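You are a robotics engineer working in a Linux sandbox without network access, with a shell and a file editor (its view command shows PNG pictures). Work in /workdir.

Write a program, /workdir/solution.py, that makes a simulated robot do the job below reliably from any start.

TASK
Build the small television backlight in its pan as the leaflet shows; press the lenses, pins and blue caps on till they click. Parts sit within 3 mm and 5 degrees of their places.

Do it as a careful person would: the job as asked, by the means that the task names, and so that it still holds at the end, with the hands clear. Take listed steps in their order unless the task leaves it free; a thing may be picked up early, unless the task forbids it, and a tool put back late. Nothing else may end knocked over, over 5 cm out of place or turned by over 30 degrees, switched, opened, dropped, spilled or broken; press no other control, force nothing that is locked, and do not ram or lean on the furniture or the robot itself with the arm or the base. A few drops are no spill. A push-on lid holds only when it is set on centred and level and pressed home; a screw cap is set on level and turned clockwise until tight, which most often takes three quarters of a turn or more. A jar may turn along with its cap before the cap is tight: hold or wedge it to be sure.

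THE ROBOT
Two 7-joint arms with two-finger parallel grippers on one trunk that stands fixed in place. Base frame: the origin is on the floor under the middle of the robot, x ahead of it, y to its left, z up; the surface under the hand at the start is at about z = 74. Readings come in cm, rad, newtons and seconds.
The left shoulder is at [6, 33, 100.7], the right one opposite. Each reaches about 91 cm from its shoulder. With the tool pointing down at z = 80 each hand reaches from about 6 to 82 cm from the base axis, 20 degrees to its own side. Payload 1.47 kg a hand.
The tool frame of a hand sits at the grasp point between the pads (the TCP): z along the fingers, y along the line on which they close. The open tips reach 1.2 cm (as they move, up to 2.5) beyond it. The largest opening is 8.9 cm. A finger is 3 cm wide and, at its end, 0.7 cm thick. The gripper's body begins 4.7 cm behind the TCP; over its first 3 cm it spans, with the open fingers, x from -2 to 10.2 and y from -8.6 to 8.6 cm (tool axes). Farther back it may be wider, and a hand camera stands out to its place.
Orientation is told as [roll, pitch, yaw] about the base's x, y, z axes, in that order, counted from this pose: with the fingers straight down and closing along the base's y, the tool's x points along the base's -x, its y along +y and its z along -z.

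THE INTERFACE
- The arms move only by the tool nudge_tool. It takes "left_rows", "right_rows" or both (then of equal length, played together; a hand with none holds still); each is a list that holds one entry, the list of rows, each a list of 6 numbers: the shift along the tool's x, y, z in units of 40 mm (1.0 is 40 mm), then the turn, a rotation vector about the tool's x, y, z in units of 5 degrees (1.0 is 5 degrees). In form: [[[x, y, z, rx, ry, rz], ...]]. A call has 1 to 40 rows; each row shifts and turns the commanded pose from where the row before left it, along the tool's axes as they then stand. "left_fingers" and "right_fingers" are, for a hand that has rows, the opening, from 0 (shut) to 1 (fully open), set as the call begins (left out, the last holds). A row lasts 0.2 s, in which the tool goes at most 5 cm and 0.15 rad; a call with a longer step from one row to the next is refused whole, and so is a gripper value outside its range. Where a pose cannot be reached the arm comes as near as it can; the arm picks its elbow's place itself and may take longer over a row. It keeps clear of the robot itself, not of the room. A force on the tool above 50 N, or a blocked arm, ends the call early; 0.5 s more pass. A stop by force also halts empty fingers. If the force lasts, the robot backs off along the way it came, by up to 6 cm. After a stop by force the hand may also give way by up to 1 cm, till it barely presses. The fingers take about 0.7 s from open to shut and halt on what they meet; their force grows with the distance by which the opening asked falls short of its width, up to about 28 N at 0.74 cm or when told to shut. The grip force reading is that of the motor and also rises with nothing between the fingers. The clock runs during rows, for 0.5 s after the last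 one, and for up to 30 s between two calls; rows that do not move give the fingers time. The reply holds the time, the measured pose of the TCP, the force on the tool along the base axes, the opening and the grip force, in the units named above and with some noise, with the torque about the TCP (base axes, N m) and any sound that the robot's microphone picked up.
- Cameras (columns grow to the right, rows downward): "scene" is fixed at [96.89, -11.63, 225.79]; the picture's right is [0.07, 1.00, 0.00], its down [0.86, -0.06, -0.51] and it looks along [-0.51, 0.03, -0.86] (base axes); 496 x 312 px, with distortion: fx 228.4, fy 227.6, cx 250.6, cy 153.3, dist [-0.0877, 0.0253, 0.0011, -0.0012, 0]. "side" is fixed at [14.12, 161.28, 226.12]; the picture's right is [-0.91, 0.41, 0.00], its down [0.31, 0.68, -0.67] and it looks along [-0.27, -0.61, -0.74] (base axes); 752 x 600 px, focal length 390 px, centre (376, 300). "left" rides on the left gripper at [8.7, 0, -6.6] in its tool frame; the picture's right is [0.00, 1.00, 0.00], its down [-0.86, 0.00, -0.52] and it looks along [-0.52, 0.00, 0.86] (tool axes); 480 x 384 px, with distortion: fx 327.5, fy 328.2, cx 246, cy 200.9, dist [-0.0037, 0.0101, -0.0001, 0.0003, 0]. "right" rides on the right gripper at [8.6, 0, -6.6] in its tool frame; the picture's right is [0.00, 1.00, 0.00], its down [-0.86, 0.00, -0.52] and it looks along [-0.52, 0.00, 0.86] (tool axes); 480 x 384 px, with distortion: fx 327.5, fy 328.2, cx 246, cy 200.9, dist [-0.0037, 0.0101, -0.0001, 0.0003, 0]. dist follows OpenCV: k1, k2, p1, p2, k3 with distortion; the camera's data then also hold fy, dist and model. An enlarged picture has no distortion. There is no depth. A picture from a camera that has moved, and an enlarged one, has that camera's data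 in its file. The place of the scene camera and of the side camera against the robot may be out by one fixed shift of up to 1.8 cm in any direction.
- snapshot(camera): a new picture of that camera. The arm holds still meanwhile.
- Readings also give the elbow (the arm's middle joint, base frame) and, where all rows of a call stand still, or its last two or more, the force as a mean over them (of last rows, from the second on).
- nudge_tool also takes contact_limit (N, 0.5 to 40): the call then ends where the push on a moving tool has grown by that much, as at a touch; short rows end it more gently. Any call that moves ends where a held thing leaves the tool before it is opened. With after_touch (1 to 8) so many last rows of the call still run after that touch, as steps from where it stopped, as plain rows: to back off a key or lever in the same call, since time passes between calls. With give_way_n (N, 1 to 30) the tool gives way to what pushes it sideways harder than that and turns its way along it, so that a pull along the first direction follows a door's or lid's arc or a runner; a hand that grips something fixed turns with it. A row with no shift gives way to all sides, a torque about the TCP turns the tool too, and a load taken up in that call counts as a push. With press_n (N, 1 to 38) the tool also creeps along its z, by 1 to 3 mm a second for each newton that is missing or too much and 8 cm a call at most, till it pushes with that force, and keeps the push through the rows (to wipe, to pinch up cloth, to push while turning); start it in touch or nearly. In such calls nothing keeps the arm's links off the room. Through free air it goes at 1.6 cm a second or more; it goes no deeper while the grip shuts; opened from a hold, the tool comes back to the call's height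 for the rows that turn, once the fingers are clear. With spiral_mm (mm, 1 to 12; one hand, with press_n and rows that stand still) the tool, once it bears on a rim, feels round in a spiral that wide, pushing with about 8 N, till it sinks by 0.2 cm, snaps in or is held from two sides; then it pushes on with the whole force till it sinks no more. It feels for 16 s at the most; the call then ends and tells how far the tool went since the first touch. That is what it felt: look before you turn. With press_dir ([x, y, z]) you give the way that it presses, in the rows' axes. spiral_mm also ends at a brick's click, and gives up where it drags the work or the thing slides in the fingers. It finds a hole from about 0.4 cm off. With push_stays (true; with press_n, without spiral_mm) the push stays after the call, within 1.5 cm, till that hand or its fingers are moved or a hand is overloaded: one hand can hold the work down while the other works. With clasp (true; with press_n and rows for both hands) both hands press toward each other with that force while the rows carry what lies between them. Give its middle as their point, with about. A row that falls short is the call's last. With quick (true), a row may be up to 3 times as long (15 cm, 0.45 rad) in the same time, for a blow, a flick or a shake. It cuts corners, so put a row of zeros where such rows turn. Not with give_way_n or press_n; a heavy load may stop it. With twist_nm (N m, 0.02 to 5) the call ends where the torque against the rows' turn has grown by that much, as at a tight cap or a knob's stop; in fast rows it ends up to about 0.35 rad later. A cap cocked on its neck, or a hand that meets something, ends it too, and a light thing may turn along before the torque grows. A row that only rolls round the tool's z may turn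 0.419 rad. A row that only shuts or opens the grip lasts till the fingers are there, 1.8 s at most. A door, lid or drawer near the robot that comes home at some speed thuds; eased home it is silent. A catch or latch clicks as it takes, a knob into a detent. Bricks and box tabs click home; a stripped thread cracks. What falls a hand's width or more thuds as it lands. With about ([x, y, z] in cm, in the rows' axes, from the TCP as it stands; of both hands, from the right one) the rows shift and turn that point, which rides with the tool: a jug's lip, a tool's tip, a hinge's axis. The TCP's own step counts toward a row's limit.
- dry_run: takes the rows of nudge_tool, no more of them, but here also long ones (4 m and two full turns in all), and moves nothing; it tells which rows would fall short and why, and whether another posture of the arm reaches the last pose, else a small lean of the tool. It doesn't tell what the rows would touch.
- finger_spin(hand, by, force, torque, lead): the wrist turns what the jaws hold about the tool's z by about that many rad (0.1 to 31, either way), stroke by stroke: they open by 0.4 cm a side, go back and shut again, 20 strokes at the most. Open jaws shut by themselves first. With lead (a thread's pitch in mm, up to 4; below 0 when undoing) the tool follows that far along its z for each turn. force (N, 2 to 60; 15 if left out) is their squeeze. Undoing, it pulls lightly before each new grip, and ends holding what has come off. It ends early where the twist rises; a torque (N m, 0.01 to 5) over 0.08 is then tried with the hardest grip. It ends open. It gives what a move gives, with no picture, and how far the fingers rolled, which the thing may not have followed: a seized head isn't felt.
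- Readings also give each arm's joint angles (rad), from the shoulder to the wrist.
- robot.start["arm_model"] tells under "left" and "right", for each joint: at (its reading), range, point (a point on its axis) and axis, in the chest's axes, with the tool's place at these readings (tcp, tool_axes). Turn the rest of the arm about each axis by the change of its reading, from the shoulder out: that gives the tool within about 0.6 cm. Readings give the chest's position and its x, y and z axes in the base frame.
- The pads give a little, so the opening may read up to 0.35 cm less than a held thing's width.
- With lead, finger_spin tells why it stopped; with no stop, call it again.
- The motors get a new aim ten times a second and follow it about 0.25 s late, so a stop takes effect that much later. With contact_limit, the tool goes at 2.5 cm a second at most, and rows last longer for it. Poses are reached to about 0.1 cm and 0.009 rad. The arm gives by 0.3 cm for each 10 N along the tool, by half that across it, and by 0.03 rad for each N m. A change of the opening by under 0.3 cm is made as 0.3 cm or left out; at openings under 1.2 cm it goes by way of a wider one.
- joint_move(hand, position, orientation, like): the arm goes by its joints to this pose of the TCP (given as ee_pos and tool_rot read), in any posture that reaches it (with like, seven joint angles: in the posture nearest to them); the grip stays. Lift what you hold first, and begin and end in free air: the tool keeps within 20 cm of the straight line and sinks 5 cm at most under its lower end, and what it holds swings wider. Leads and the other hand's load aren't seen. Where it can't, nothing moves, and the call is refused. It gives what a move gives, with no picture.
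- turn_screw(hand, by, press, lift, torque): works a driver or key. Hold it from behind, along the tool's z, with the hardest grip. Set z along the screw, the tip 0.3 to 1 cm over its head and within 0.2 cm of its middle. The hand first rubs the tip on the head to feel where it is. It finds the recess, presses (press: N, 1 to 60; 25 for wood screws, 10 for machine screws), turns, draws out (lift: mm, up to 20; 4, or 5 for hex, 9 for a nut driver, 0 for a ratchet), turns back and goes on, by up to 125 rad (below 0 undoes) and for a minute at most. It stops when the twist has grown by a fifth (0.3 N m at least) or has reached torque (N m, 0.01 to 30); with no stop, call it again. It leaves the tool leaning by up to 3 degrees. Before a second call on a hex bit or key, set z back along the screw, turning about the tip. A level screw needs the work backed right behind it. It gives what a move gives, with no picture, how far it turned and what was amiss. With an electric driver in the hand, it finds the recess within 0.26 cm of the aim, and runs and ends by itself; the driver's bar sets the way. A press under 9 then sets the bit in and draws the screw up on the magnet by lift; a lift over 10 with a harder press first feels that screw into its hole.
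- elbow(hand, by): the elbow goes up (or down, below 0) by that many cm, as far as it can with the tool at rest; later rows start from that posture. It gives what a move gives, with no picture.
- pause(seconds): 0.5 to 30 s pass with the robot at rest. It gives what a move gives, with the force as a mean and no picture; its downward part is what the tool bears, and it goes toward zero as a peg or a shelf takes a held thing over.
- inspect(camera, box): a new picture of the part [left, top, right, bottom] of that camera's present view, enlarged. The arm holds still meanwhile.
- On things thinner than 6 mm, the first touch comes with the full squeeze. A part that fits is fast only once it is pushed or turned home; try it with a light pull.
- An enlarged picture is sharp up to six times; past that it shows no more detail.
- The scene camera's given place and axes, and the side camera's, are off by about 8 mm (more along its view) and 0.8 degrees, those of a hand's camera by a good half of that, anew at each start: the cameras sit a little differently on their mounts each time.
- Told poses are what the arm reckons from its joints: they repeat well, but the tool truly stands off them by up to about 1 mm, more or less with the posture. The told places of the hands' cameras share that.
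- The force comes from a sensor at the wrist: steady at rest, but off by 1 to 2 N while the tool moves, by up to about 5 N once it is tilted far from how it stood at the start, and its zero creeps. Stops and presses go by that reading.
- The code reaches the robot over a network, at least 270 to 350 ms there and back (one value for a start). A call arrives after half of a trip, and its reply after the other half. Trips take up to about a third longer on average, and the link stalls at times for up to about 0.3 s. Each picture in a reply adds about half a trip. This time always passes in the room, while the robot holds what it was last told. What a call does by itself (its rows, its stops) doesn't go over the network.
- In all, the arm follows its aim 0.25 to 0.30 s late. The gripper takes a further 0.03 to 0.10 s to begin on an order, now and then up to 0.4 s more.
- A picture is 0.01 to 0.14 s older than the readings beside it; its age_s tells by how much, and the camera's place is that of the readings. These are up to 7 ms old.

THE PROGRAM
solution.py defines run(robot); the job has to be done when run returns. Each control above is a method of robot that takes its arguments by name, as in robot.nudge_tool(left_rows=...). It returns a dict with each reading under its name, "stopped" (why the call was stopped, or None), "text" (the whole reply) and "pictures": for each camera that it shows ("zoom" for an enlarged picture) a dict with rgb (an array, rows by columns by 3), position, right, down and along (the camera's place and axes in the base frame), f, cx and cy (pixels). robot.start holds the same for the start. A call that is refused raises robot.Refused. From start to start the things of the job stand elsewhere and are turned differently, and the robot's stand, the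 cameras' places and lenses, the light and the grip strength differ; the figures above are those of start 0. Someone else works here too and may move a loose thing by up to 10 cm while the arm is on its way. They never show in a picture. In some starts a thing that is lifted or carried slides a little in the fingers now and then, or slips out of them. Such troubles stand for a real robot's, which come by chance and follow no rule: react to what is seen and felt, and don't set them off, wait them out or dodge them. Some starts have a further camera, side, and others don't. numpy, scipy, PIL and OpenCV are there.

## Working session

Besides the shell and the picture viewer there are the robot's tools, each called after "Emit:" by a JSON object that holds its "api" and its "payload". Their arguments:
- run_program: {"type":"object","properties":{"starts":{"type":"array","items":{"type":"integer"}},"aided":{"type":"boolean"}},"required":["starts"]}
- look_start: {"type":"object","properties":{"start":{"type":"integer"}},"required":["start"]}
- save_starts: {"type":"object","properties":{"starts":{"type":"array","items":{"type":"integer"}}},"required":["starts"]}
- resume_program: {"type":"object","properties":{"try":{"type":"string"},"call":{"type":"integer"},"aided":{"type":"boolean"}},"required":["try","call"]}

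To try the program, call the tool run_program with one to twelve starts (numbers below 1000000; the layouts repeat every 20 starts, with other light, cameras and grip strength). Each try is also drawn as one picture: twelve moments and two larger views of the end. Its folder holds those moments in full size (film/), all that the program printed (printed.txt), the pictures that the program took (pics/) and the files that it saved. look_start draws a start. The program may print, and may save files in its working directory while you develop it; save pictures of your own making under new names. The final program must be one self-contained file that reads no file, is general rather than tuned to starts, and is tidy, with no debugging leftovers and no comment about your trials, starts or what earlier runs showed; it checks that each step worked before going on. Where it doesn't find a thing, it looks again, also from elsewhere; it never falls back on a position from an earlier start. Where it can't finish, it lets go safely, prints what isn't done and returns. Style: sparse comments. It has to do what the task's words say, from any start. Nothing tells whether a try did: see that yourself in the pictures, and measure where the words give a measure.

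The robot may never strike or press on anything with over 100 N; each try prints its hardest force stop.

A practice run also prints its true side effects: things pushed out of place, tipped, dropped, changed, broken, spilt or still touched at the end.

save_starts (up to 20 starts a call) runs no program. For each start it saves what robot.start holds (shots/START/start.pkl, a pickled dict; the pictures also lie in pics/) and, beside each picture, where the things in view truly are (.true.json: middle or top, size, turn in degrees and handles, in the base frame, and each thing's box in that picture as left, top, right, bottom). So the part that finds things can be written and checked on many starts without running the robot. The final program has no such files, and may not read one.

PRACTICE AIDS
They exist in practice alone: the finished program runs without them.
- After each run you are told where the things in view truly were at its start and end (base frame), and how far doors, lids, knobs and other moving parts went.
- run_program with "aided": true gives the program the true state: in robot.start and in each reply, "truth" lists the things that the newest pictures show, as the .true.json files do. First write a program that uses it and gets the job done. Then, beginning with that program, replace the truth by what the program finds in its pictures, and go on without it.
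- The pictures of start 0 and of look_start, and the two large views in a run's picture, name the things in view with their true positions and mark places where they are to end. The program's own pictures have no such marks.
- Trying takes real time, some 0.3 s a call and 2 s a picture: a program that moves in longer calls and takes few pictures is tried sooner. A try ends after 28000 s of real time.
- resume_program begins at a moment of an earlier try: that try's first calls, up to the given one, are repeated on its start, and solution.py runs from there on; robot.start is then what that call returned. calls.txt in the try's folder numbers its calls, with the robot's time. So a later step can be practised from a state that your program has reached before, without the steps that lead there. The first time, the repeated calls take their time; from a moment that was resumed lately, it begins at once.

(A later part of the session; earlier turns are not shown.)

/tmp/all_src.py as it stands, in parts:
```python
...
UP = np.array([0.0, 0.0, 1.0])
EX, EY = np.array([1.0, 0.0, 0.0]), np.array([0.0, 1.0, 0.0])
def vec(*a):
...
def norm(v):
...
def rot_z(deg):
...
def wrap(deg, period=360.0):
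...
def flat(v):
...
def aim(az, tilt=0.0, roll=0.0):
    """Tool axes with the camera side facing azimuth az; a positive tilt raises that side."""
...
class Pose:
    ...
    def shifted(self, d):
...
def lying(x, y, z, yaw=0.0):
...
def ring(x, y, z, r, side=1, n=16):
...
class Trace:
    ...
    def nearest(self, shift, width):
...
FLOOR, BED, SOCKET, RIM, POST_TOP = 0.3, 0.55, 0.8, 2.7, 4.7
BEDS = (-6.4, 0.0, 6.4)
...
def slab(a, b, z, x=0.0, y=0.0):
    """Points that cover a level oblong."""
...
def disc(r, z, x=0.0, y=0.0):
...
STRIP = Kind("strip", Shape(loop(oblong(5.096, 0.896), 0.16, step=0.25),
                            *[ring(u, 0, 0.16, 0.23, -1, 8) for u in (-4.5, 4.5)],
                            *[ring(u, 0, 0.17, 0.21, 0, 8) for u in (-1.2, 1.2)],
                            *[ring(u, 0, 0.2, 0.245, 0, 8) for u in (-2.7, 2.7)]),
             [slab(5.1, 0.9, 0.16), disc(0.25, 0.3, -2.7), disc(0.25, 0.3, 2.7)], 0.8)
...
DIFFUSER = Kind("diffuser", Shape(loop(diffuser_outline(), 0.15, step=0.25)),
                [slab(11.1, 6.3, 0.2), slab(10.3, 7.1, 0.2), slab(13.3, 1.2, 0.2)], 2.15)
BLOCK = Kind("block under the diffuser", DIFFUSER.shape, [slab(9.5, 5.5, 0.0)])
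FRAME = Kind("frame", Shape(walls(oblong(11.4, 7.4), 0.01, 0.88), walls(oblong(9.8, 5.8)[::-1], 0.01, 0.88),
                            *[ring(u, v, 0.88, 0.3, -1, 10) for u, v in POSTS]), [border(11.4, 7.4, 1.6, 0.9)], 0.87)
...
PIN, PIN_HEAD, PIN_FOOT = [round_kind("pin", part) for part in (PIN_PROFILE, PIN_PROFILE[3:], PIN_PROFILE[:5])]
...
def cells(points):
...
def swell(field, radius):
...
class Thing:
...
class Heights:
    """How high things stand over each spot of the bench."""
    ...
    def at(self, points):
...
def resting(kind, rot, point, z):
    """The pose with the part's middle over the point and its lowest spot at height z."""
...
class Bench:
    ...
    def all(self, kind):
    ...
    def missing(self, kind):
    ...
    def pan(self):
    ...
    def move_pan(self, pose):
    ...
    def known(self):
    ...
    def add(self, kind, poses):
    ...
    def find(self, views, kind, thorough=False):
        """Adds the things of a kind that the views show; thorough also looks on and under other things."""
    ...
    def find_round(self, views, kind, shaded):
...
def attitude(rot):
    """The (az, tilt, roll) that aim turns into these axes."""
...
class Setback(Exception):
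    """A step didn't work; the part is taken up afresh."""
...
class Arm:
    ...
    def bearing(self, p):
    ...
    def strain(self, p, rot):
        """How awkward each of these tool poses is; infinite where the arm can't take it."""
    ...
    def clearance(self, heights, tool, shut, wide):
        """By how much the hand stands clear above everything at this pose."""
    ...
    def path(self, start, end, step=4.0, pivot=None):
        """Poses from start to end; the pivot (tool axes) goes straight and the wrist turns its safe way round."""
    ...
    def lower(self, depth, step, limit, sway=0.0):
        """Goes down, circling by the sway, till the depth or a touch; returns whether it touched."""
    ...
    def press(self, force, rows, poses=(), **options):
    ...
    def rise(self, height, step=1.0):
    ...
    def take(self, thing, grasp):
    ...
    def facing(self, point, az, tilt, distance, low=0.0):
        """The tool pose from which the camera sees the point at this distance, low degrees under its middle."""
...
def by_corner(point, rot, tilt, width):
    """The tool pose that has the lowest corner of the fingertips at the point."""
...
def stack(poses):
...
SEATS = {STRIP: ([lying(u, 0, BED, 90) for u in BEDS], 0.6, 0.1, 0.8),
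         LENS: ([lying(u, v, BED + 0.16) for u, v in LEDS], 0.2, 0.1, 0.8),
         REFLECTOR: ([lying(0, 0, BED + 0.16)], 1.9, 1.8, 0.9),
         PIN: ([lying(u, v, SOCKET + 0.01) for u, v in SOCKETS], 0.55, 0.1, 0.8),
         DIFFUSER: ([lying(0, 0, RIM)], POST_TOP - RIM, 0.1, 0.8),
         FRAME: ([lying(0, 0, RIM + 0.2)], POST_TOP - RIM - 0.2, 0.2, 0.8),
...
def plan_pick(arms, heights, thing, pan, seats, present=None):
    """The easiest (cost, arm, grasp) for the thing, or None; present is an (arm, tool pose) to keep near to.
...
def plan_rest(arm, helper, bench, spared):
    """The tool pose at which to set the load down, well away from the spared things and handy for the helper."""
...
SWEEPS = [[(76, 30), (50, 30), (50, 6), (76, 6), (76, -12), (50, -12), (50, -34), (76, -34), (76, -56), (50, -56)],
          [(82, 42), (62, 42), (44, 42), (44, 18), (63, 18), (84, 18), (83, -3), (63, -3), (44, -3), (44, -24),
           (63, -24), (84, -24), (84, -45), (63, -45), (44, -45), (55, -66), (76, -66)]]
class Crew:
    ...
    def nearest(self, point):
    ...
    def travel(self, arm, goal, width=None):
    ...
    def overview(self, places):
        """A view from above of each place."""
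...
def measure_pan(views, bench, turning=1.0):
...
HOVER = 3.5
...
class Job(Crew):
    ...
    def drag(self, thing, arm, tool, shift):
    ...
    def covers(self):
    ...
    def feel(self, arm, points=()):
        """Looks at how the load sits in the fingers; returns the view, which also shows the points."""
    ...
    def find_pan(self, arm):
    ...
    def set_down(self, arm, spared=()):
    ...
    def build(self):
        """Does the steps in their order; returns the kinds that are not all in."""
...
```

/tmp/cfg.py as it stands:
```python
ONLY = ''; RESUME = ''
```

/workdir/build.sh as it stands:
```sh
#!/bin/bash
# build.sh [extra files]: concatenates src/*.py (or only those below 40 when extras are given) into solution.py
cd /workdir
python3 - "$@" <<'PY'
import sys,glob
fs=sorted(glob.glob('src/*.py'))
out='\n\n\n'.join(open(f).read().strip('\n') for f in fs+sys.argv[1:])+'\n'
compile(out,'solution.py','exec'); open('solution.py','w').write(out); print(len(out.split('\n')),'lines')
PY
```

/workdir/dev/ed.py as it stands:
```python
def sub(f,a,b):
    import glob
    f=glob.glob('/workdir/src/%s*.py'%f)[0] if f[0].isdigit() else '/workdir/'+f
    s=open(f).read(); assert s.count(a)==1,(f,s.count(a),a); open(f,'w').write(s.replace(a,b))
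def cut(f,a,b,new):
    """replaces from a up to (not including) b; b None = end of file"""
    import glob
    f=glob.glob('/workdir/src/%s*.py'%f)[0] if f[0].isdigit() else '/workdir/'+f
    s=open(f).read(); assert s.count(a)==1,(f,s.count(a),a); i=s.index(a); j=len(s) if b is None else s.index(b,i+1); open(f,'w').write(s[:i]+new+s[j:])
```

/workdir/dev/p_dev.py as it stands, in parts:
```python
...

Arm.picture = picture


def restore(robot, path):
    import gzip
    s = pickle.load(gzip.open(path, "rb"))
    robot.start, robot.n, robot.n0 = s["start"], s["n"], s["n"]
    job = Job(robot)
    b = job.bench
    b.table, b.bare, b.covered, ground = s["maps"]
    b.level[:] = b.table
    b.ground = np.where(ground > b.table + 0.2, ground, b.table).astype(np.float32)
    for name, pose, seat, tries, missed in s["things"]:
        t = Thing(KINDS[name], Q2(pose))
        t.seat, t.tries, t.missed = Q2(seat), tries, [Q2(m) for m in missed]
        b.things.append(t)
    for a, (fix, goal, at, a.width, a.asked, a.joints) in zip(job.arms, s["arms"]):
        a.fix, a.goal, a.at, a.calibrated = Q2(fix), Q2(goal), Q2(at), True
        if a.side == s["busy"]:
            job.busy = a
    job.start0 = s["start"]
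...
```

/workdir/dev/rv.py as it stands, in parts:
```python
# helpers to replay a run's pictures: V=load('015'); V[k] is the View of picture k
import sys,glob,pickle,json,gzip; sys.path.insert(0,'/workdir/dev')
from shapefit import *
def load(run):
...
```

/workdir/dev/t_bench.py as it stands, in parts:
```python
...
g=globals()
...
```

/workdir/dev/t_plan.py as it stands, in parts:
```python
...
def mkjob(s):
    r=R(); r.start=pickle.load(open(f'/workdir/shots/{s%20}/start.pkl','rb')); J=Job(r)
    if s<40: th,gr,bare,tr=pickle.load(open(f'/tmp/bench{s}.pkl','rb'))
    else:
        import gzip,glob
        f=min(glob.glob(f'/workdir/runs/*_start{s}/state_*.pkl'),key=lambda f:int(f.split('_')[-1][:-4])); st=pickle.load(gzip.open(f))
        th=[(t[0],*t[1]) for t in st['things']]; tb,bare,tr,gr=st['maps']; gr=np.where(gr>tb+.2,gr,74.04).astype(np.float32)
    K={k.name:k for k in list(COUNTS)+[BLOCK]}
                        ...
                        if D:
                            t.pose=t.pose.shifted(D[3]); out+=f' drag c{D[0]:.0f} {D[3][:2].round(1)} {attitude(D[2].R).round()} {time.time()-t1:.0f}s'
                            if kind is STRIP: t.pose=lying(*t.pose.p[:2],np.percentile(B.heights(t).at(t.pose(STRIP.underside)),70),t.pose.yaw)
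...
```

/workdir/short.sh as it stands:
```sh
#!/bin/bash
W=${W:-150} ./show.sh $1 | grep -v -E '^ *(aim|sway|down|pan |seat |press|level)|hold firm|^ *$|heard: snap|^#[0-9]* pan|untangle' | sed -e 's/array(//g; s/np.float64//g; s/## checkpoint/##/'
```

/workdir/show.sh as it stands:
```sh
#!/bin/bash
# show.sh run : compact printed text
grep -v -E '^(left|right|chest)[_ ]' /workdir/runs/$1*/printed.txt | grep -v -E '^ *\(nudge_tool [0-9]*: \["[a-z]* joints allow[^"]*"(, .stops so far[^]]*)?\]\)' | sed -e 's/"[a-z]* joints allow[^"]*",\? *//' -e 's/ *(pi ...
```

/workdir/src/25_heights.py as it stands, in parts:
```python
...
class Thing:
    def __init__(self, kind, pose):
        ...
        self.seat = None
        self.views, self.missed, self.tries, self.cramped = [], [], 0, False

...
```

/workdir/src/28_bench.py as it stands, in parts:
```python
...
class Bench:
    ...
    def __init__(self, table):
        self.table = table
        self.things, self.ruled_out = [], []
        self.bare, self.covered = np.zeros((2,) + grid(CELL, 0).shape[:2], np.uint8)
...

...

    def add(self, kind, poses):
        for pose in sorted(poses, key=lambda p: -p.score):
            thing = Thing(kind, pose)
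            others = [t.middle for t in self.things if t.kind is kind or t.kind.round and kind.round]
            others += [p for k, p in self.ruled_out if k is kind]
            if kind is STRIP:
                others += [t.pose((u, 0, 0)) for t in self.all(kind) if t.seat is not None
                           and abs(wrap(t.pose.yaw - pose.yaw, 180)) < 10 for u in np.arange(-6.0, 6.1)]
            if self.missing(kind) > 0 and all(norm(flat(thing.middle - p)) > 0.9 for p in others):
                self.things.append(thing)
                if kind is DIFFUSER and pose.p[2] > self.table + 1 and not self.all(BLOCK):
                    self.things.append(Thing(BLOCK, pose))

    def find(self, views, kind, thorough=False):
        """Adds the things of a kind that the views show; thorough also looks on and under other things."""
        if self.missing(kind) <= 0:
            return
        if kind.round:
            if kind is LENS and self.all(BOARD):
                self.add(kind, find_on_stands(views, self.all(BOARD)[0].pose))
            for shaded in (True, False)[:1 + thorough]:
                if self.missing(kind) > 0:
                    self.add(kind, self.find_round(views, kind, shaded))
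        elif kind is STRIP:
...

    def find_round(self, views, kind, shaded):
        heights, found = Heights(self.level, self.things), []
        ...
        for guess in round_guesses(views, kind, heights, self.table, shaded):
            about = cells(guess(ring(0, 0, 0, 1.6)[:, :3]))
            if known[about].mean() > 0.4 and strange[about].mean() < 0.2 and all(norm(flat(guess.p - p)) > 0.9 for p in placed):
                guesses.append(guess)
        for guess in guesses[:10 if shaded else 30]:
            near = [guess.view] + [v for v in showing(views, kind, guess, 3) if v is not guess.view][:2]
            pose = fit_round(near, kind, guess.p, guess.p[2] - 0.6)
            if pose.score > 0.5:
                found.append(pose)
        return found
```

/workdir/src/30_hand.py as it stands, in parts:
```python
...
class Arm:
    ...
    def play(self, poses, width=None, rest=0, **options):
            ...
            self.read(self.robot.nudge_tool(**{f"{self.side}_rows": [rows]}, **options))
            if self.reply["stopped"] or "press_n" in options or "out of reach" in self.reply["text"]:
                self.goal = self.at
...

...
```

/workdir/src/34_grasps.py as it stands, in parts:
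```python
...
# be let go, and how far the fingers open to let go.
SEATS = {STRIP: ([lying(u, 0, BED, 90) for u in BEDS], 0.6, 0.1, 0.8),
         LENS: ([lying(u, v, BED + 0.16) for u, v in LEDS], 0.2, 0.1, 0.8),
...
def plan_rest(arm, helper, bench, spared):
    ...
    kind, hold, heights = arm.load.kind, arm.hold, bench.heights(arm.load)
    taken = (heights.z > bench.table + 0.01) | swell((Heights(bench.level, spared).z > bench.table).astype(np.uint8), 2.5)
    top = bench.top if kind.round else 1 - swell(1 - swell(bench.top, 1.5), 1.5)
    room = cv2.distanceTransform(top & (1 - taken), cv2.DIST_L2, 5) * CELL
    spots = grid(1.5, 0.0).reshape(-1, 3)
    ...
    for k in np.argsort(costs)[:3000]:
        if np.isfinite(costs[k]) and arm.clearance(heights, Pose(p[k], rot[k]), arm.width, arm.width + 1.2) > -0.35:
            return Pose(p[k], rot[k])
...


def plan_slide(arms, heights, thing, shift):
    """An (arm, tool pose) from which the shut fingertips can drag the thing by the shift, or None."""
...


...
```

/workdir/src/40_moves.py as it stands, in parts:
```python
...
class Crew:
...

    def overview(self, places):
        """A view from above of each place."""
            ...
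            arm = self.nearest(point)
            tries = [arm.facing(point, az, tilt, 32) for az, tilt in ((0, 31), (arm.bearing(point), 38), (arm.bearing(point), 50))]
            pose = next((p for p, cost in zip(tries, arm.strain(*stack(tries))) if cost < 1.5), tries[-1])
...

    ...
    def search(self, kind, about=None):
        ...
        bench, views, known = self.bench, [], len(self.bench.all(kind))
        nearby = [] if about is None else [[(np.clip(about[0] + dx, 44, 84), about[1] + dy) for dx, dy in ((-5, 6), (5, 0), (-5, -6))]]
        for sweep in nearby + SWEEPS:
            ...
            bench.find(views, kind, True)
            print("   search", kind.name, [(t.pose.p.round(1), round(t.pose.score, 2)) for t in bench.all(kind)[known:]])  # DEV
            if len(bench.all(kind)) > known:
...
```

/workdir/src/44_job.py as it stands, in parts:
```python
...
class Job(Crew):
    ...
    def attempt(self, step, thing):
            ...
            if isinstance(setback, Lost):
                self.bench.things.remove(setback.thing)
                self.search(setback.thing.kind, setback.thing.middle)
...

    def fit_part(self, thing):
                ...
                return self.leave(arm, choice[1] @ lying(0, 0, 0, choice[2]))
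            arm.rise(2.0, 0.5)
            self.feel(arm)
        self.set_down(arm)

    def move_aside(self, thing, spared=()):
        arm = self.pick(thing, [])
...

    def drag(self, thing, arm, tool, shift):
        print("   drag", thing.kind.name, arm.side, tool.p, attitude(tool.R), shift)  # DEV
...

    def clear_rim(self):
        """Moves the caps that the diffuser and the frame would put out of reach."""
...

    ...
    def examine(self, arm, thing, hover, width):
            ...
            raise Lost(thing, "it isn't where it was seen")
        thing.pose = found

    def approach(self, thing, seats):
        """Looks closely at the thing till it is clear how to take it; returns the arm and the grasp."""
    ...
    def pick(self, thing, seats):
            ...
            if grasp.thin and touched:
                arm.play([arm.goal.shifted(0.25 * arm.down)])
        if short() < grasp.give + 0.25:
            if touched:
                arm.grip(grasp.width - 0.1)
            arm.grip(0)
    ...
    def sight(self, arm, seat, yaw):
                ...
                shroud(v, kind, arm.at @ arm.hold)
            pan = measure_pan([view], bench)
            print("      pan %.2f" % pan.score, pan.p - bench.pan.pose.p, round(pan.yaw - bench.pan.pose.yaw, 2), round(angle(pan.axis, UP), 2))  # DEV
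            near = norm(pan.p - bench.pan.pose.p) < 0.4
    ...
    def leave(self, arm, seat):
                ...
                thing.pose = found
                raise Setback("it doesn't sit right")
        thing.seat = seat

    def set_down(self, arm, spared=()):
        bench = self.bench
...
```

View /workdir/out/m.png

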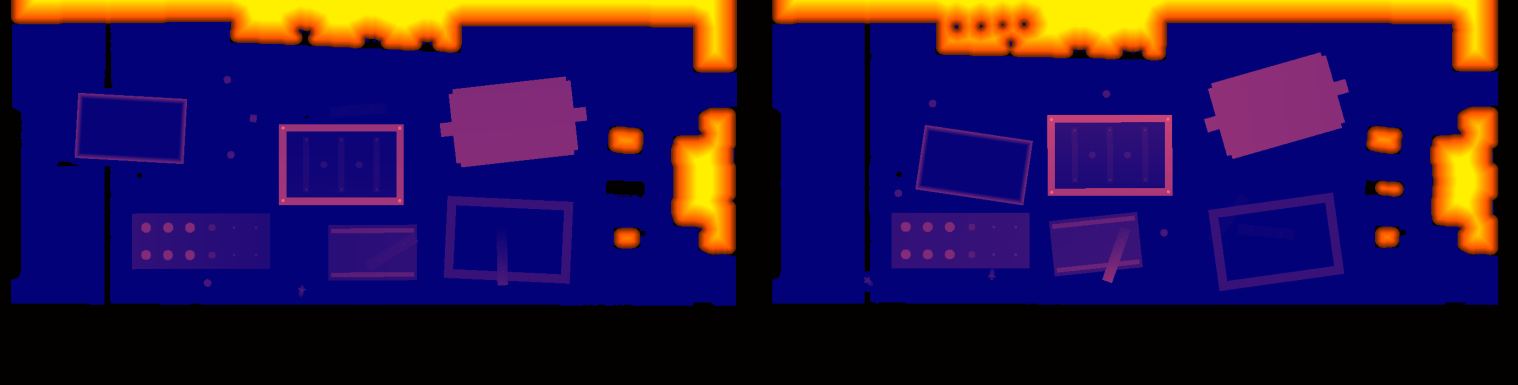

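```bash
cd /workdir; cat > /tmp/e.py <<'E'
import sys; sys.path.insert(0,'/workdir/dev')
from ed import *
cut('34','def plan_slide',None,'''def sweep(middle, shift, spin):
    """The steps of a shift along the bench with a spin about the middle."""
    count = int(norm(shift) / 0.4 + abs(spin) / 4)
    return [lying(*(middle + t * shift), t * spin) @ Pose(-middle) for t in np.arange(1, count + 1) / count]


def plan_slide(arms, heights, thing, steps, spin):
    """An (arm, tool pose, opening) with which the fingertips can take the thing through the steps, or None."""
    pose, middle, width = thing.pose, thing.middle, 7.6 if spin else 0.0
    if thing.kind is STRIP:
        points = [pose((u, 0, 0.16)) for u in ((0,) if spin else (0, -1.2, 1.2, -4, 4))]
    else:
        points = [vec(*middle[:2], pose(thing.kind.underside)[:, 2].max() - 0.3 * (thing.kind is PIN))]
    turns = (-90, 90) if spin else (0, -35, 35, -70, 70, -100, 100)
    for point, tilt, turned, arm in itertools.product(points, (20, 12, 32, -12, 45), turns, arms):
        tool = by_corner(point, aim(turned + (pose.yaw if spin else arm.bearing(middle)), tilt), tilt, width)
        way = [tool] + [step @ tool for step in steps[::-3]]
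        if arm.strain(*stack(way)).max() < 2 and all(arm.clearance(heights, p, width, width) > 0.05 for p in way):
            return arm, tool, width
    return None


def plan_drag(arms, bench, thing, seats):
    """The drag (cost, steps, arm, tool pose, opening) to where the thing is the easiest to take, or None."""
    kind, pose, heights, top = thing.kind, thing.pose, bench.heights(thing), bench.top
    if kind is STRIP:
        under = pose(slab(4.9, 0.7, 0.0)[::23])
        moves = [(d, 0) for d in (2.5, 4, 7, 11, 16)] + [(d, spin) for d in (2, 4, 7) for spin in (-35, 35, -60, 60)]
    else:
        under, moves = pose(kind.middle + 0.8 * (kind.underside - kind.middle)), [(1.2, 0), (2.4, 0), (4, 0)]
    efforts = sorted((0.4 * distance + 4 / distance + abs(spin) / 12, distance, spin) for distance, spin in moves)
    best = None
    for (effort, distance, spin), way in itertools.product(efforts, range(0, 360, 30)):
        if best and effort + 2 > best[0] or distance * abs(np.sin(np.radians(way))) > 7.1:
            continue
        steps = sweep(thing.middle, rot_z(pose.yaw + way) @ EX * distance, spin)
        trail = np.array([step(under) for step in steps])
        ground = heights.at(trail)
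        ceiling = np.minimum(np.minimum.accumulate(ground), under[:, 2] + 0.1) + 0.12
        base, there = ground[-1].max(), steps[-1] @ pose
        if np.all(ground[1:] < ceiling[1:]) and top[cells(trail)].all() and np.mean(ground[-1] > base - 0.15) > 0.8:
            there = resting(kind, there.R, there(kind.middle), base) if kind.round else lying(*there.p[:2], base, there.yaw)
            plan = plan_pick(arms, heights, Thing(kind, there), bench.pan.pose, seats)
            cost = effort + (plan[0] if plan else 60)
            slide = (not best or cost < best[0]) and plan_slide(arms, heights, thing, steps, spin)
            best = (cost, steps, *slide) if slide else best
    return best
''')
cut('44','    def drag','    def clear_rim','''    def drag(self, thing, steps, arm, tool, width):
        print("   drag", thing.kind.name, arm.side, tool.p, attitude(tool.R), steps[-1](thing.middle), round(steps[-1].yaw))  # DEV
        self.travel(arm, tool.shifted(HOVER * UP), width)
        arm.lower(HOVER - 0.8, 0.5, 4.0) or arm.lower(1.4, 0.09, 2.0)
        arm.press(4.0, 4)
        arm.press(4.0, 1, [step @ arm.goal for step in steps])
        arm.rise(HOVER, 0.7)
        thing.pose = steps[int(0.93 * len(steps))] @ thing.pose

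''')
sub('dev/t_plan.py',"t.pose=t.pose.shifted(D[3]); out+=f' drag c{D[0]:.0f} {D[3][:2].round(1)} {attitude(D[2].R).round()}","t.pose=D[1][-1]@t.pose; out+=f' drag c{D[0]:.0f} {t.pose.p[:2].round(1)} spin{D[1][-1].yaw:.0f} {attitude(D[3].R).round()}")
sub('30','''            if self.reply["stopped"] or "press_n" in options or "out of reach" in self.reply["text"]:''','''            if self.reply["stopped"] or "press_n" in options or "out of reach" in self.reply["text"]:''')
E
python3 /tmp/e.py; cd dev;  python3 t_plan.py 62 24 25 29 39 63| sed 's/  */ /g'
```

```text
== 62
 strip [NONE @80,-9 lean0 drag c63 [ 80.1 -11.7] spin0 [18. 20. 0.] 2s drag c8 [ 80.6 -18.7] spin-35 [ 4. 20. -0.] 1s then r 2.0 fit az59 t29 r0]
 cap [l 21.4 shift az-82 t32 r0 @78,9 lean90] 5.5
== 24
 strip [NONE @53,-24 lean28 drag c5 [ 56.4 -25.8] spin0 [-51. 20. 0.] 2s then r 2.8 fit az6 t15 r0]
 pin [l 21.7 shift az-39 t46 r-0 @84,-1 lean106] 4.5
== 25
 strip [NONE @47,-32 lean0 drag c5 [ 46.2 -30.3] spin0 [-93. 20. 0.] 1s then l 1.9 fit az-91 t29 r-0] 3.7
== 29
 strip [NONE @57,-41 lean5 drag c5 [ 57.6 -43.1] spin0 [-9. 20. 0.] 0s then r 2.4 fit az21 t22 r0]
 pin [l 21.2 shift az-53 t7 r0 @66,0 lean106] 3.1
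== 39
 strip [NONE @45,-56 lean2 drag c5 [ 43.3 -58. ] spin0 [ 4. 20. -0.] 0s then r 2.7 fit az-83 t22 r0] 3.7
== 63
 strip [NONE @60,-29 lean0 move frame [ 56. -38.] y98 -> [ 56. -38.] y98 move frame [ 56. -38.] y98 -> [ 56. -38.] y98 move frame [ 56. -38.] y98 -> [ 56. -38.] y98 then None] 3.4
```

```bash
cd /workdir/dev; cat > /tmp/a.py <<'E'
import sys; sys.path.insert(0,'/workdir/dev')
from t_plan import *
J=mkjob(62); B=J.bench; t=[t for t in B.all(STRIP) if t.pose.p[0]>75][0]; H=B.heights(t); print(t.pose.p,t.pose.yaw)
under=t.pose(slab(4.9, 0.7, 0.0)[::23])
for d in (2,3,4):
  for spin in (-35,-50,35,50,60):
    steps=sweep(t.middle,EX*d,spin); trail=np.array([s(under) for s in steps]); there=steps[-1]@t.pose
    P=plan_pick(J.arms,H,Thing(STRIP,there),B.pan.pose,SEATS[STRIP][0])
    print(d,spin,H.at(trail).max(),B.top[cells(trail)].all(),P and round(P[0],1),bool(plan_slide(J.arms,H,t,steps,spin)))
J=mkjob(63); B=J.bench; t=[t for t in B.all(STRIP) if abs(t.pose.p[0]-60)<1][0]; o=B.all(FRAME)[0]
for x in B.all(STRIP):
    if x is not t: B.things.remove(x)
c,arm,gr=J.plan(o,[]); arm.at=arm.goal=o.pose@gr.pose; arm.width=gr.width; arm.take(o,gr)
T=plan_rest(arm,J.nearest(B.pan.pose.p),B,[t,*J.covers()]); print((T@arm.hold).p,(T@arm.hold).yaw, T is arm.origin)
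E
python3 /tmp/a.py
```

```text
[79.921 -9.231 74.04 ] -85.6131605125087
2 -35 74.0625 True 3.9 False
2 -50 74.0625 True 3.2 False
2 35 74.0625 True None False
2 50 74.0625 True 7.1 False
2 60 76.58792 True 4.1 False
3 -35 74.0625 True 3.8 False
3 -50 74.0625 True 2.7 False
3 35 74.0625 True None False
3 50 74.0625 True 8.0 False
3 60 74.0625 True 3.8 False
4 -35 74.0625 True 3.6 False
4 -50 74.0625 True 2.7 False
4 35 74.0625 True None False
4 50 74.0625 True None False
4 60 74.0625 True 3.9 False
[ 55.975 -38.099  74.04 ] 97.96558179647324 True
```

```bash
cd /workdir; cat > /tmp/e.py <<'E'
import sys; sys.path.insert(0,'/workdir/dev')
from ed import *
sub('34','''    taken = (heights.z > bench.table + 0.01) | swell((Heights(bench.level, spared).z > bench.table).astype(np.uint8), 2.5)
    top = bench.top if kind.round else 1 - swell(1 - swell(bench.top, 1.5), 1.5)
''','''    small = kind.round or kind is STRIP
    taken = (heights.z > bench.table + 0.01) | swell((Heights(bench.level, spared).z > bench.table).astype(np.uint8), 2.5 if small else 0.5)
    top = bench.top if small else swell(bench.top, 2.0)
''')
sub('34','(20, 12, 32, -12, 45), turns','(20, 12, 32, -12, 39, 46), turns')
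sub('34','for d in (2, 4, 7) for spin in (-35, 35, -60, 60)]','for d in (2, 4, 7) for spin in (-25, 25, -40, 40, -60, 60)]')
E
python3 /tmp/e.py; cd dev;  python3 t_plan.py 62 63 23 | sed 's/  */ /g'
```

```text
== 62
 strip [NONE @80,-9 lean0 drag c9 [ 80.5 -16.2] spin-25 [ 4. 20. -0.] 2s then r 3.4 fit az69 t29 r0]
 cap [l 21.4 shift az-82 t32 r0 @78,9 lean90] 5.0
== 63
 strip [NONE @60,-29 lean0 move frame [ 56. -38.] y98 -> [ 56. -38.] y98 move frame [ 56. -38.] y98 -> [ 56. -38.] y98 move frame [ 56. -38.] y98 -> [ 56. -38.] y98 then None] 4.1
== 23
 strip [NONE @60,-29 lean0 move frame [ 56. -38.] y98 -> [ 58. -44.] y-180 then r 2.4 fit az-37 t29 r0] 3.6
```

```bash
cd /workdir/dev; cat > /tmp/a.py <<'E'
import sys; sys.path.insert(0,'/workdir/dev')
from t_plan import *
J=mkjob(63); B=J.bench; t=[t for t in B.all(STRIP) if abs(t.pose.p[0]-60)<1][0]; o=B.all(FRAME)[0]
print([x.pose.p for x in B.all(STRIP)])
for rm in (0,1):
  if rm:
    for x in B.all(STRIP):
      if x is not t: B.things.remove(x)
  c,arm,gr=J.plan(o,[]); arm.at=arm.goal=o.pose@gr.pose; arm.width=gr.width; arm.take(o,gr)
  T=plan_rest(arm,J.nearest(B.pan.pose.p),B,[t,*J.covers()]); print((T@arm.hold).p,(T@arm.hold).yaw, T is arm.origin, arm.side)
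H=B.heights(o); print(B.table,H.z.min(),np.unique(B.ground)[:4])
E
python3 /tmp/a.py
```

```text
[array([53.594, -9.023, 75.547]), array([ 57.798, -36.221,  74.04 ]), array([ 60.159, -29.399,  74.04 ])]
[ 55.975 -38.099  74.04 ] 97.96558179647324 True right
[ 55.975 -38.099  74.04 ] 97.96558179647324 True right
74.04 74.0625 [74.062 75.75  75.812 76.   ]
```

```bash
cd /workdir/dev; sed -i 's/gr=np.where(gr>tb+.2,gr,74.04)/gr=np.where(gr>tb+.2,gr.astype(np.float32),74.04)/' t_plan.py; python3 t_plan.py 62 63 | sed 's/  */ /g'; cd ..; for s in 61 63 64 66; do ./short.sh 021_start$s | grep -B3 'set down' | grep -E 'pick strip|set down' | head -2; done
```

```text
== 62
 strip [NONE @80,-9 lean0 drag c9 [ 80.5 -16.2] spin-25 [ 4. 20. -0.] 2s then r 3.4 fit az69 t29 r0]
 cap [l 21.4 shift az-82 t32 r0 @78,9 lean90] 4.8
== 63
 strip [NONE @60,-29 lean0 move frame [ 56. -38.] y98 -> [ 57. -44.] y-180 then r 2.5 fit az-37 t29 r-0] 2.8
 pick strip right fit 1.5 [71.1 12.7 77.3] [51. 38. 7.]
 set down [71.17 12.75 77.18] [50.91 37.59 6.99] 10.49
 pick strip right fit 1.4 [ 68.3 -15.8 78.9] [67. 8. -8.]
 set down [ 68.38 -15.76 78.76] [67.7 8.19 -7.79] 21.77
 pick strip right fit 1.6 [ 58.8 -38.1 77.1] [46. 35. -4.]
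 set down [ 57.88 -41.9 76.61] [-60. 29.17 .3 ] .00
 pick strip right fit 1.3 [75. -6.8 78.4] [45. 22. .]
 set down [75.09 -6.83 78.23] [45.01 22.29 . ] .00
```

```bash
cd /workdir; ./show.sh 021_start61 | grep -B7 -A8 -m1 'set down' | cut -c1-180; ./show.sh 021_start66 | grep -B6 -A6 -m1 'set down' | cut -c1-180
```

```text
#22 seated .61 pan .90 [[-.01, .03, .05], [-.01, .03, .02], [-.04, .03, -.21], [-.04, .03, -.23]]
## checkpoint 67 t 130 done 2
#23 #24 strip .78 2 [72.38 14.91 74.92] 10.50
 level .37 [72.4 14.88 75.1 ]
 pick strip right fit 1.5 [71.1 12.7 77.3] [51. 38. 7.]
 short -.13 False width 1.80 [ .5 -.7 .2]
#25 hold firm .68 [-.03 -.01 .05] .86 loose .69 [-.03 -.02 .07] [ .3 .5 -.78]
 set down [71.17 12.75 77.18] [50.91 37.59 6.99] 10.49
## checkpoint 82 t 156 done 2
#26 #27 strip .77 2 [72.61 14.88 74.95] 11.69
 level .37 [72.62 14.84 75.24]
 pick strip right fit 1.5 [71.4 12.6 77.3] [50. 38. 9.]
 short -.14 False width 1.83 [ 1.1 -1.2 3. ]
#28 hold firm .71 [-.05 -.01 . ] 2.11 loose .73 [-.05 -.03 .03] [-1.53 .24 -3.2 ]
#29 hold firm .82 [-.01 -.01 . ] .01 loose .83 [-.01 -.03 .01] [-4.85 .2 -2.68]
#30 pan .91 [ .01 -.02 .1 ] -.05 .07
## checkpoint 23 t 44 done 0
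#11 #12 strip .9 2 [76.29 -5.55 75.72] .91
 level .86 [76.3 -5.56 75.66]
 pick strip right fit 1.3 [75. -6.8 78.4] [45. 22. .]
 short -.15 False width 1.78 [-.6 -.3 .4]
#13 hold firm .81 [ .06 -.04 .02] -.97 loose .82 [ .06 -.04 .02] [ .88 -.12 1.42]
 set down [75.09 -6.83 78.23] [45.01 22.29 . ] .00
## checkpoint 40 t 93 done 0
#14 #15 strip .89 2 [76.31 -5.41 75.65] .37
 level .88 [76.31 -5.4 75.68]
 pick strip right fit 1.2 [75. -6.6 78.4] [44. 22. .]
 short -.14 False width 1.78 [-.3 .4 .3]
#16 hold firm .83 [ .03 -.03 .01] -.48 loose .83 [ .03 -.03 .01] [1.43 .08 1.09]
```

```bash
cd /workdir; ./short.sh 021_start67 | awk '/pick lens/{f=1} f' | cut -c1-150 | head -60
```

```text
#29 pick lens right fit 2.4 [58.6 1.5 78.5] [48. 25. .]
 short .01 False width 1.76 [.2 .3 .2]
 (nudge_tool 106: ['stopped in row 9 (right hand): the held thing left the tool; the commanded pose is now the measured one'])
lens: it slipped out of the fingers
#31 #32 #33 search lens [([ 63.4, -11.7, 74.6]), (.86))]
## 112 t 207 done 3
#34 pick lens right fit 2.4 [58.6 5.6 78.5] [36. 25. .]
 short .13 False width 1.71 [. .2 .3]
## 133 t 243 done 4
#38 pick lens right fit 2.4 [53.6 5.6 78.5] [60. 25. -.]
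 short -.09 False width 1.71 [.8 .4 .6]
## 153 t 277 done 5
#42 pick lens right fit 2.4 [58.6 9.5 78.5] [36. 25. .]
 short .06 False width 1.71 [. .2 .6]
 (nudge_tool 161: ['stopped in row 4 (right hand): the held thing left the tool; the commanded pose is now the measured one'])
lens: it slipped out of the fingers
#43 #44 #45 search lens [([58.4, 9.3, 75.3]), (.81))]
## 169 t 305 done 5
#46 pick lens right fit 2.4 [53.7 1.5 78.5] [12. 25. -.]
 short -.02 False width 1.71 [-.4 .1 .2]
## 192 t 346 done 6
#50 pick lens right fit 2.4 [53.6 9.5 78.5] [36. 25. .]
 short .01 False width 1.71 [. .4 .2]
lens: it slipped out of the fingers
 (nudge_tool 203: ['stopped in row 1 (right hand): the held thing left the tool; the commanded pose is now the measured one'])
#52 #53 #54 search lens [([ 50.6, -32.8, 76.5]), (.67))]
## 209 t 374 done 6
#55 round .61 66 .33 [ 50.53 -32.53 76.84] [ 50.63 -32.55 76.49]
 pick lens right shift 17.4 [ 50.6 -32.5 78.9] [-. 15. .]
 short .02 False width .00 [-.1 -.2 .5]
lens: the fingers didn't close on it
## 217 t 393 done 6
#56 pick lens right fit 2.4 [58.7 9.5 78.5] [36. 25. .]
 short -.04 False width 1.71 [ .4 .5 -.3]
## 238 t 428 done 7
#60 #61 round .51 97 .39 [ 50.31 -32.54 76.29] [ 50.2 -32.52 76.51]
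#62 #63 round .28 98 .22 [ 50.33 -32.53 76.35] [ 50.45 -32.52 76.54]
lens: it isn't where it was seen
#64 #65 #66 search lens [([ 71.5, -37.9, 77.5]), (.63))]
## 253 t 446 done 7
#67 round .3 89 .29 [ 71.38 -38.59 77.48] [ 71.42 -38.67 77.58]
lens: it isn't where it was seen
#68 #69 #70 search lens [([ 63. , -24.1, 75.1]), (.66))]
## 262 t 467 done 7
#71 round .85 1 .83 [ 62.91 -23.93 74.97] [ 62.9 -23.93 74.78]
lens: there is no room for the fingers
## 264 t 475 done 7
#72 round .9 180 .89 [ 63.31 -11.75 74.17] [ 63.35 -11.77 74.29]
 pick lens left shift 17.9 [ 63.5 -11.9 77. ] [-36. 25. -.]
 short .02 False width 1.76 [-.7 .2 -.9]
 set down [64.5 -8.5 77.09] [-30. 25.1 -.11] 179.99
## 280 t 508 done 7
#74 round .91 179 .9 [64.19 -8.55 74.19] [64.22 -8.57 74.3 ]
 pick lens left shift 17.9 [64.3 -8.7 77. ] [-36. 25. -.]
 short -.02 False width 1.76 [-.5 .3 -.5]
 set down [64.45 -8.41 77.04] [-60. 25.61 .23] 179.99
## 293 t 530 done 7
#76 round .91 179 .9 [64.23 -8.48 74.21] [64.26 -8.5 74.3 ]
 pick lens left shift 17.9 [64.4 -8.6 77. ] [-36. 25. -.]
 short .05 False width 1.76 [-.5 .2 -.5]
```

```bash
cd /workdir; cat > /tmp/e.py <<'E'
import sys; sys.path.insert(0,'/workdir/dev')
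from ed import *
sub('44','''                arm.play([arm.goal.shifted(0.25 * arm.down)])
''','''                arm.play([arm.goal.shifted(0.25 * arm.down)])
            elif grasp.thin:
                arm.rise(0.15)
''')
sub('34','arm.width + 1.2) > -0.35:','arm.width + 1.2) > (-0.35 if kind.round else -0.7):')
sub('34','SEATS = {STRIP: ([lying(u, 0, BED, 90) for u in BEDS], 0.6, 0.1, 0.8)','SEATS = {STRIP: ([lying(u, 0, BED, 90) for u in BEDS], 0.6, 0.15, 0.8)')
# search ranking
cut('28','    def add','    def find(','''    def add(self, kind, poses):
        for pose in sorted(poses, key=lambda p: -p.score):
            thing = Thing(kind, pose)
            others = [t.middle for t in self.things if t.kind is kind or t.kind.round and kind.round]
            if kind is STRIP:
                others += [t.pose((u, 0, 0)) for t in self.all(kind) if t.seat is not None
                           and abs(wrap(t.pose.yaw - pose.yaw, 180)) < 10 for u in np.arange(-6.0, 6.1)]
            if self.missing(kind) > 0 and all(norm(flat(thing.middle - p)) > 0.9 for p in others):
                self.things.append(thing)
                if kind is DIFFUSER and pose.p[2] > self.table + 1 and not self.all(BLOCK):
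                    self.things.append(Thing(BLOCK, pose))

    def forget(self, thing):
        """Gives up a thing that isn't at its place; what shows there counts for less from now on."""
        self.things.remove(thing)
        if not thing.measured:
            self.doubtful.append((thing.kind, thing.middle))

''')
sub('28','self.things, self.ruled_out = [], []','self.things, self.doubtful = [], []')
sub('28','def find(self, views, kind, thorough=False):','def find(self, views, kind, thorough=False, about=None):')
sub('28','''            for shaded in (True, False)[:1 + thorough]:
                if self.missing(kind) > 0:
                    self.add(kind, self.find_round(views, kind, shaded))''','''            found = self.find_round(views, kind, True, about) if self.missing(kind) > 0 else []
            if thorough and sum(pose.score > 0.68 for pose in found) < self.missing(kind):
                found += self.find_round(views, kind, False, about)
            self.add(kind, found)''')
sub('28','def find_round(self, views, kind, shaded):','def find_round(self, views, kind, shaded, about):')
sub('28','''            about = cells(guess(ring(0, 0, 0, 1.6)[:, :3]))
            if known[about].mean() > 0.4 and strange[about].mean() < 0.2 and''','''            round_it = cells(guess(ring(0, 0, 0, 1.6)[:, :3]))
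            if known[round_it].mean() > 0.4 and strange[round_it].mean() < 0.2 and''')
sub('28','''        for guess in guesses[:10 if shaded else 30]:''','''        apart = lambda pose: 0.0 if about is None else norm(flat(pose.p - about))
        for guess in sorted(guesses, key=lambda g: -g.score / (8 + apart(g)))[:10 if shaded else 24]:''')
sub('28','''            if pose.score > 0.5:
                found.append(pose)''','''            pose.score -= 0.12 * sum(k is kind and norm(flat(pose.p - p)) < 1.5 for k, p in self.doubtful)
            pose.score -= 0.1 * (np.ptp(heights.at(pose(kind.middle) + disc(0.4, 0.0))) > 0.7)
            if pose.score > 0.5:
                pose.score -= 0.005 * apart(pose)
                found.append(pose)''')
sub('25','self.views, self.missed, self.tries, self.cramped = [], [], 0, False','self.views, self.missed, self.tries = [], [], 0\n        self.measured = self.cramped = False')
sub('44','''        thing.pose = found

    def approach''','''        thing.pose, thing.measured = found, True

    def approach''')
sub('44','self.bench.things.remove(setback.thing)','self.bench.forget(setback.thing)')
sub('40','def overview(self, places):','def overview(self, places, distance=32):')
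sub('40','arm.facing(point, az, tilt, 32)','arm.facing(point, az, tilt, distance)')
cut('40','        nearby = [] if','            print("   search"','''        nearby = [] if about is None else [[(np.clip(about[0] + dx, 44, 84), about[1] + dy) for dx, dy in ((-4, 5), (5, 0), (-4, -5))]]
        for sweep in nearby + SWEEPS:
            fresh = self.overview(sweep, 32 if len(sweep) > 3 or not kind.round else 25)
            views = fresh if len(views) < 5 else views + fresh
            bench.find(views, kind, True, about)
''')
# sight, leave
sub('44','pan = measure_pan([view], bench)\n            print','pan = measure_pan([view], bench, 0.0 if kind is FRAME else 1.0)\n            print')
sub('44','''            arm.rise(2.0, 0.5)
            self.feel(arm)
        self.set_down(arm)''','''            arm.rise(2.0, 0.5)
            self.feel(arm)
            if kind is FRAME:
                self.find_pan(arm)
        self.set_down(arm)''')
sub('44','''                raise Setback("it doesn't sit right")
''','''                raise Setback("it doesn't sit right")
            if kind in (DIFFUSER, FRAME):
                bench.move_pan(lying(*found.p[:2], bench.table, found.yaw - seat.yaw))
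''')
E
python3 /tmp/e.py; cd dev; python3 - <<'E'
from ed import *
sub('dev/p_dev.py','''Arm.picture = picture
''','''Arm.picture = picture
_play, DROPS = Arm.play, {}


def play(self, poses, width=None, rest=0, **options):
    poses = list(poses)
    rng = DROPS.setdefault("rng", np.random.default_rng(int(1e4 * abs(self.shoulder.sum() + self.mount.p.sum())) + self.robot.n))
    if self.load and len(poses) > 3 and not options and DROPS.get(self.load.kind.name, 0) > 0 and rng.random() < DROPS.get("p", 0.4):
        DROPS[self.load.kind.name] -= 1
        _play(self, poses[:rng.integers(len(poses) // 2, len(poses) + 1)])
        print("   DEV DROP at", self.at(self.hold.p))
        _play(self, [], width=self.width + 1.2, rest=3)
        _play(self, [], width=0, rest=3)
        self.dropped = True
        return False
    return _play(self, poses, width, rest, **options)


Arm.play = play
''')
E
cd ..; cat > mk.sh <<'E'
#!/bin/bash
# mk.sh "only kinds" [resume state file] ["lens=2,pin=1,p=.4" injected drops] : dev build
cd /workdir; echo "ONLY = '$1'; RESUME = '$2'; DROPS.update(dict($3))" > /tmp/cfg.py; ./build.sh dev/p_dev.py /tmp/cfg.py ${@:4}
E
cd dev; (python3 t_bench.py 20 21 23 24 25 26 27 28 29 > /tmp/o1 2>&1 & python3 t_bench.py 30 31 32 33 34 35 36 37 38 39 > /tmp/o2 2>&1; wait); cat /tmp/o1 /tmp/o2 | sed 's/\[0\.[0-9], .*\] missing/missing/' | cut -c1-110
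```

```text
20 [3.1, 1.9, 1.6, 1.6, 2.6, 2.0, 2.5, 0.4, 5.5, 1.2] missing {} [0.97, 0.81, 0.38] [75.39, 75.35]
21 [2.3, 1.7, 2.3, 1.7, 2.2, 1.6, 2.9, 0.5, 4.9, 1.4] missing {} [0.94, 0.8, 0.78] [75.36, 75.34]
23 [2.0, 1.7, 1.4, 1.9, 1.5, 1.2, 5.0, 0.7, 5.8, 1.6] missing {} [0.93, 0.92, 0.94] [75.32, 75.28]
24 [2.0, 1.7, 1.4, 1.9, 1.6, 1.6, 2.6, 0.5, 4.5, 1.5] missing {} [0.92, 0.89, 0.8] [75.37, 75.32]
25 [2.2, 1.6, 1.4, 1.9, 1.5, 1.4, 2.8, 0.5, 5.1, 1.7] missing {} [0.94, 0.91, 0.71] [75.36, 75.34]
26 [2.5, 1.5, 1.4, 2.3, 1.3, 1.9, 2.9, 0.6, 5.0, 2.0] missing {} [0.97, 0.95, 0.94] [75.33, 75.37]
27 [2.1, 1.6, 1.1, 1.3, 1.8, 1.5, 3.0, 0.8, 4.4, 1.2] missing {'cap': 1} [0.9, 0.89, 0.84] [75.47, 75.47]
28 [1.4, 1.5, 1.4, 1.5, 1.5, 1.2, 3.2, 0.6, 2.8, 1.2] missing {} [0.88, 0.86, 0.77] [75.35, 75.31]
29 [2.2, 1.4, 1.1, 1.6, 1.5, 1.3, 3.8, 0.6, 6.1, 1.0] missing {'pin': 1} [0.95, 0.94, 0.86] [75.31, 75.31]
30 [2.4, 1.3, 1.6, 1.8, 1.6, 2.2, 2.3, 0.6, 3.3, 1.2] missing {'cap': 1} [0.93, 0.92, 0.9] [75.36, 75.36]
31 [1.9, 1.5, 1.8, 1.8, 1.5, 1.8, 4.1, 0.6, 2.5, 1.4] missing {} [0.91, 0.8, 0.67] [75.38, 75.38]
32 [2.2, 1.6, 1.0, 1.5, 1.4, 1.5, 4.3, 0.6, 3.9, 1.4] missing {} [0.92, 0.9, 0.89] [75.31, 75.27]
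33 [2.2, 1.5, 1.7, 1.6, 2.7, 1.6, 3.9, 0.5, 6.3, 1.3] missing {'cap': 1} [0.95, 0.92, 0.89] [75.47, 75.43]
34 [2.0, 1.5, 1.4, 1.5, 1.9, 1.2, 3.6, 0.7, 3.5, 1.3] missing {} [0.91, 0.9, 0.88] [75.3, 75.45]
35 [2.8, 1.3, 1.2, 0.9, 1.8, 1.6, 2.8, 0.6, 1.4, 1.3] missing {} [0.94, 0.94, 0.91] [75.4, 75.39]
36 [1.9, 1.8, 2.5, 1.7, 1.5, 1.2, 3.9, 0.8, 4.4, 1.8] missing {} [0.95, 0.82, 0.55] [75.34, 75.27]
37 [1.8, 1.3, 1.4, 1.3, 1.4, 1.4, 2.5, 0.8, 4.2, 1.8] missing {} [0.91, 0.83, 0.5] [75.35, 75.52]
38 [2.5, 1.4, 1.3, 1.3, 2.3, 1.6, 3.7, 0.7, 5.5, 1.4] missing {'pin': 1} [0.96, 0.78, 0.67] [75.31, 75.3]
39 [1.8, 1.3, 1.3, 1.7, 1.5, 1.1, 2.4, 0.4, 1.6, 1.7] missing {'cap': 1} [0.95, 0.92, 0.81] [75.49, 75.46]
```

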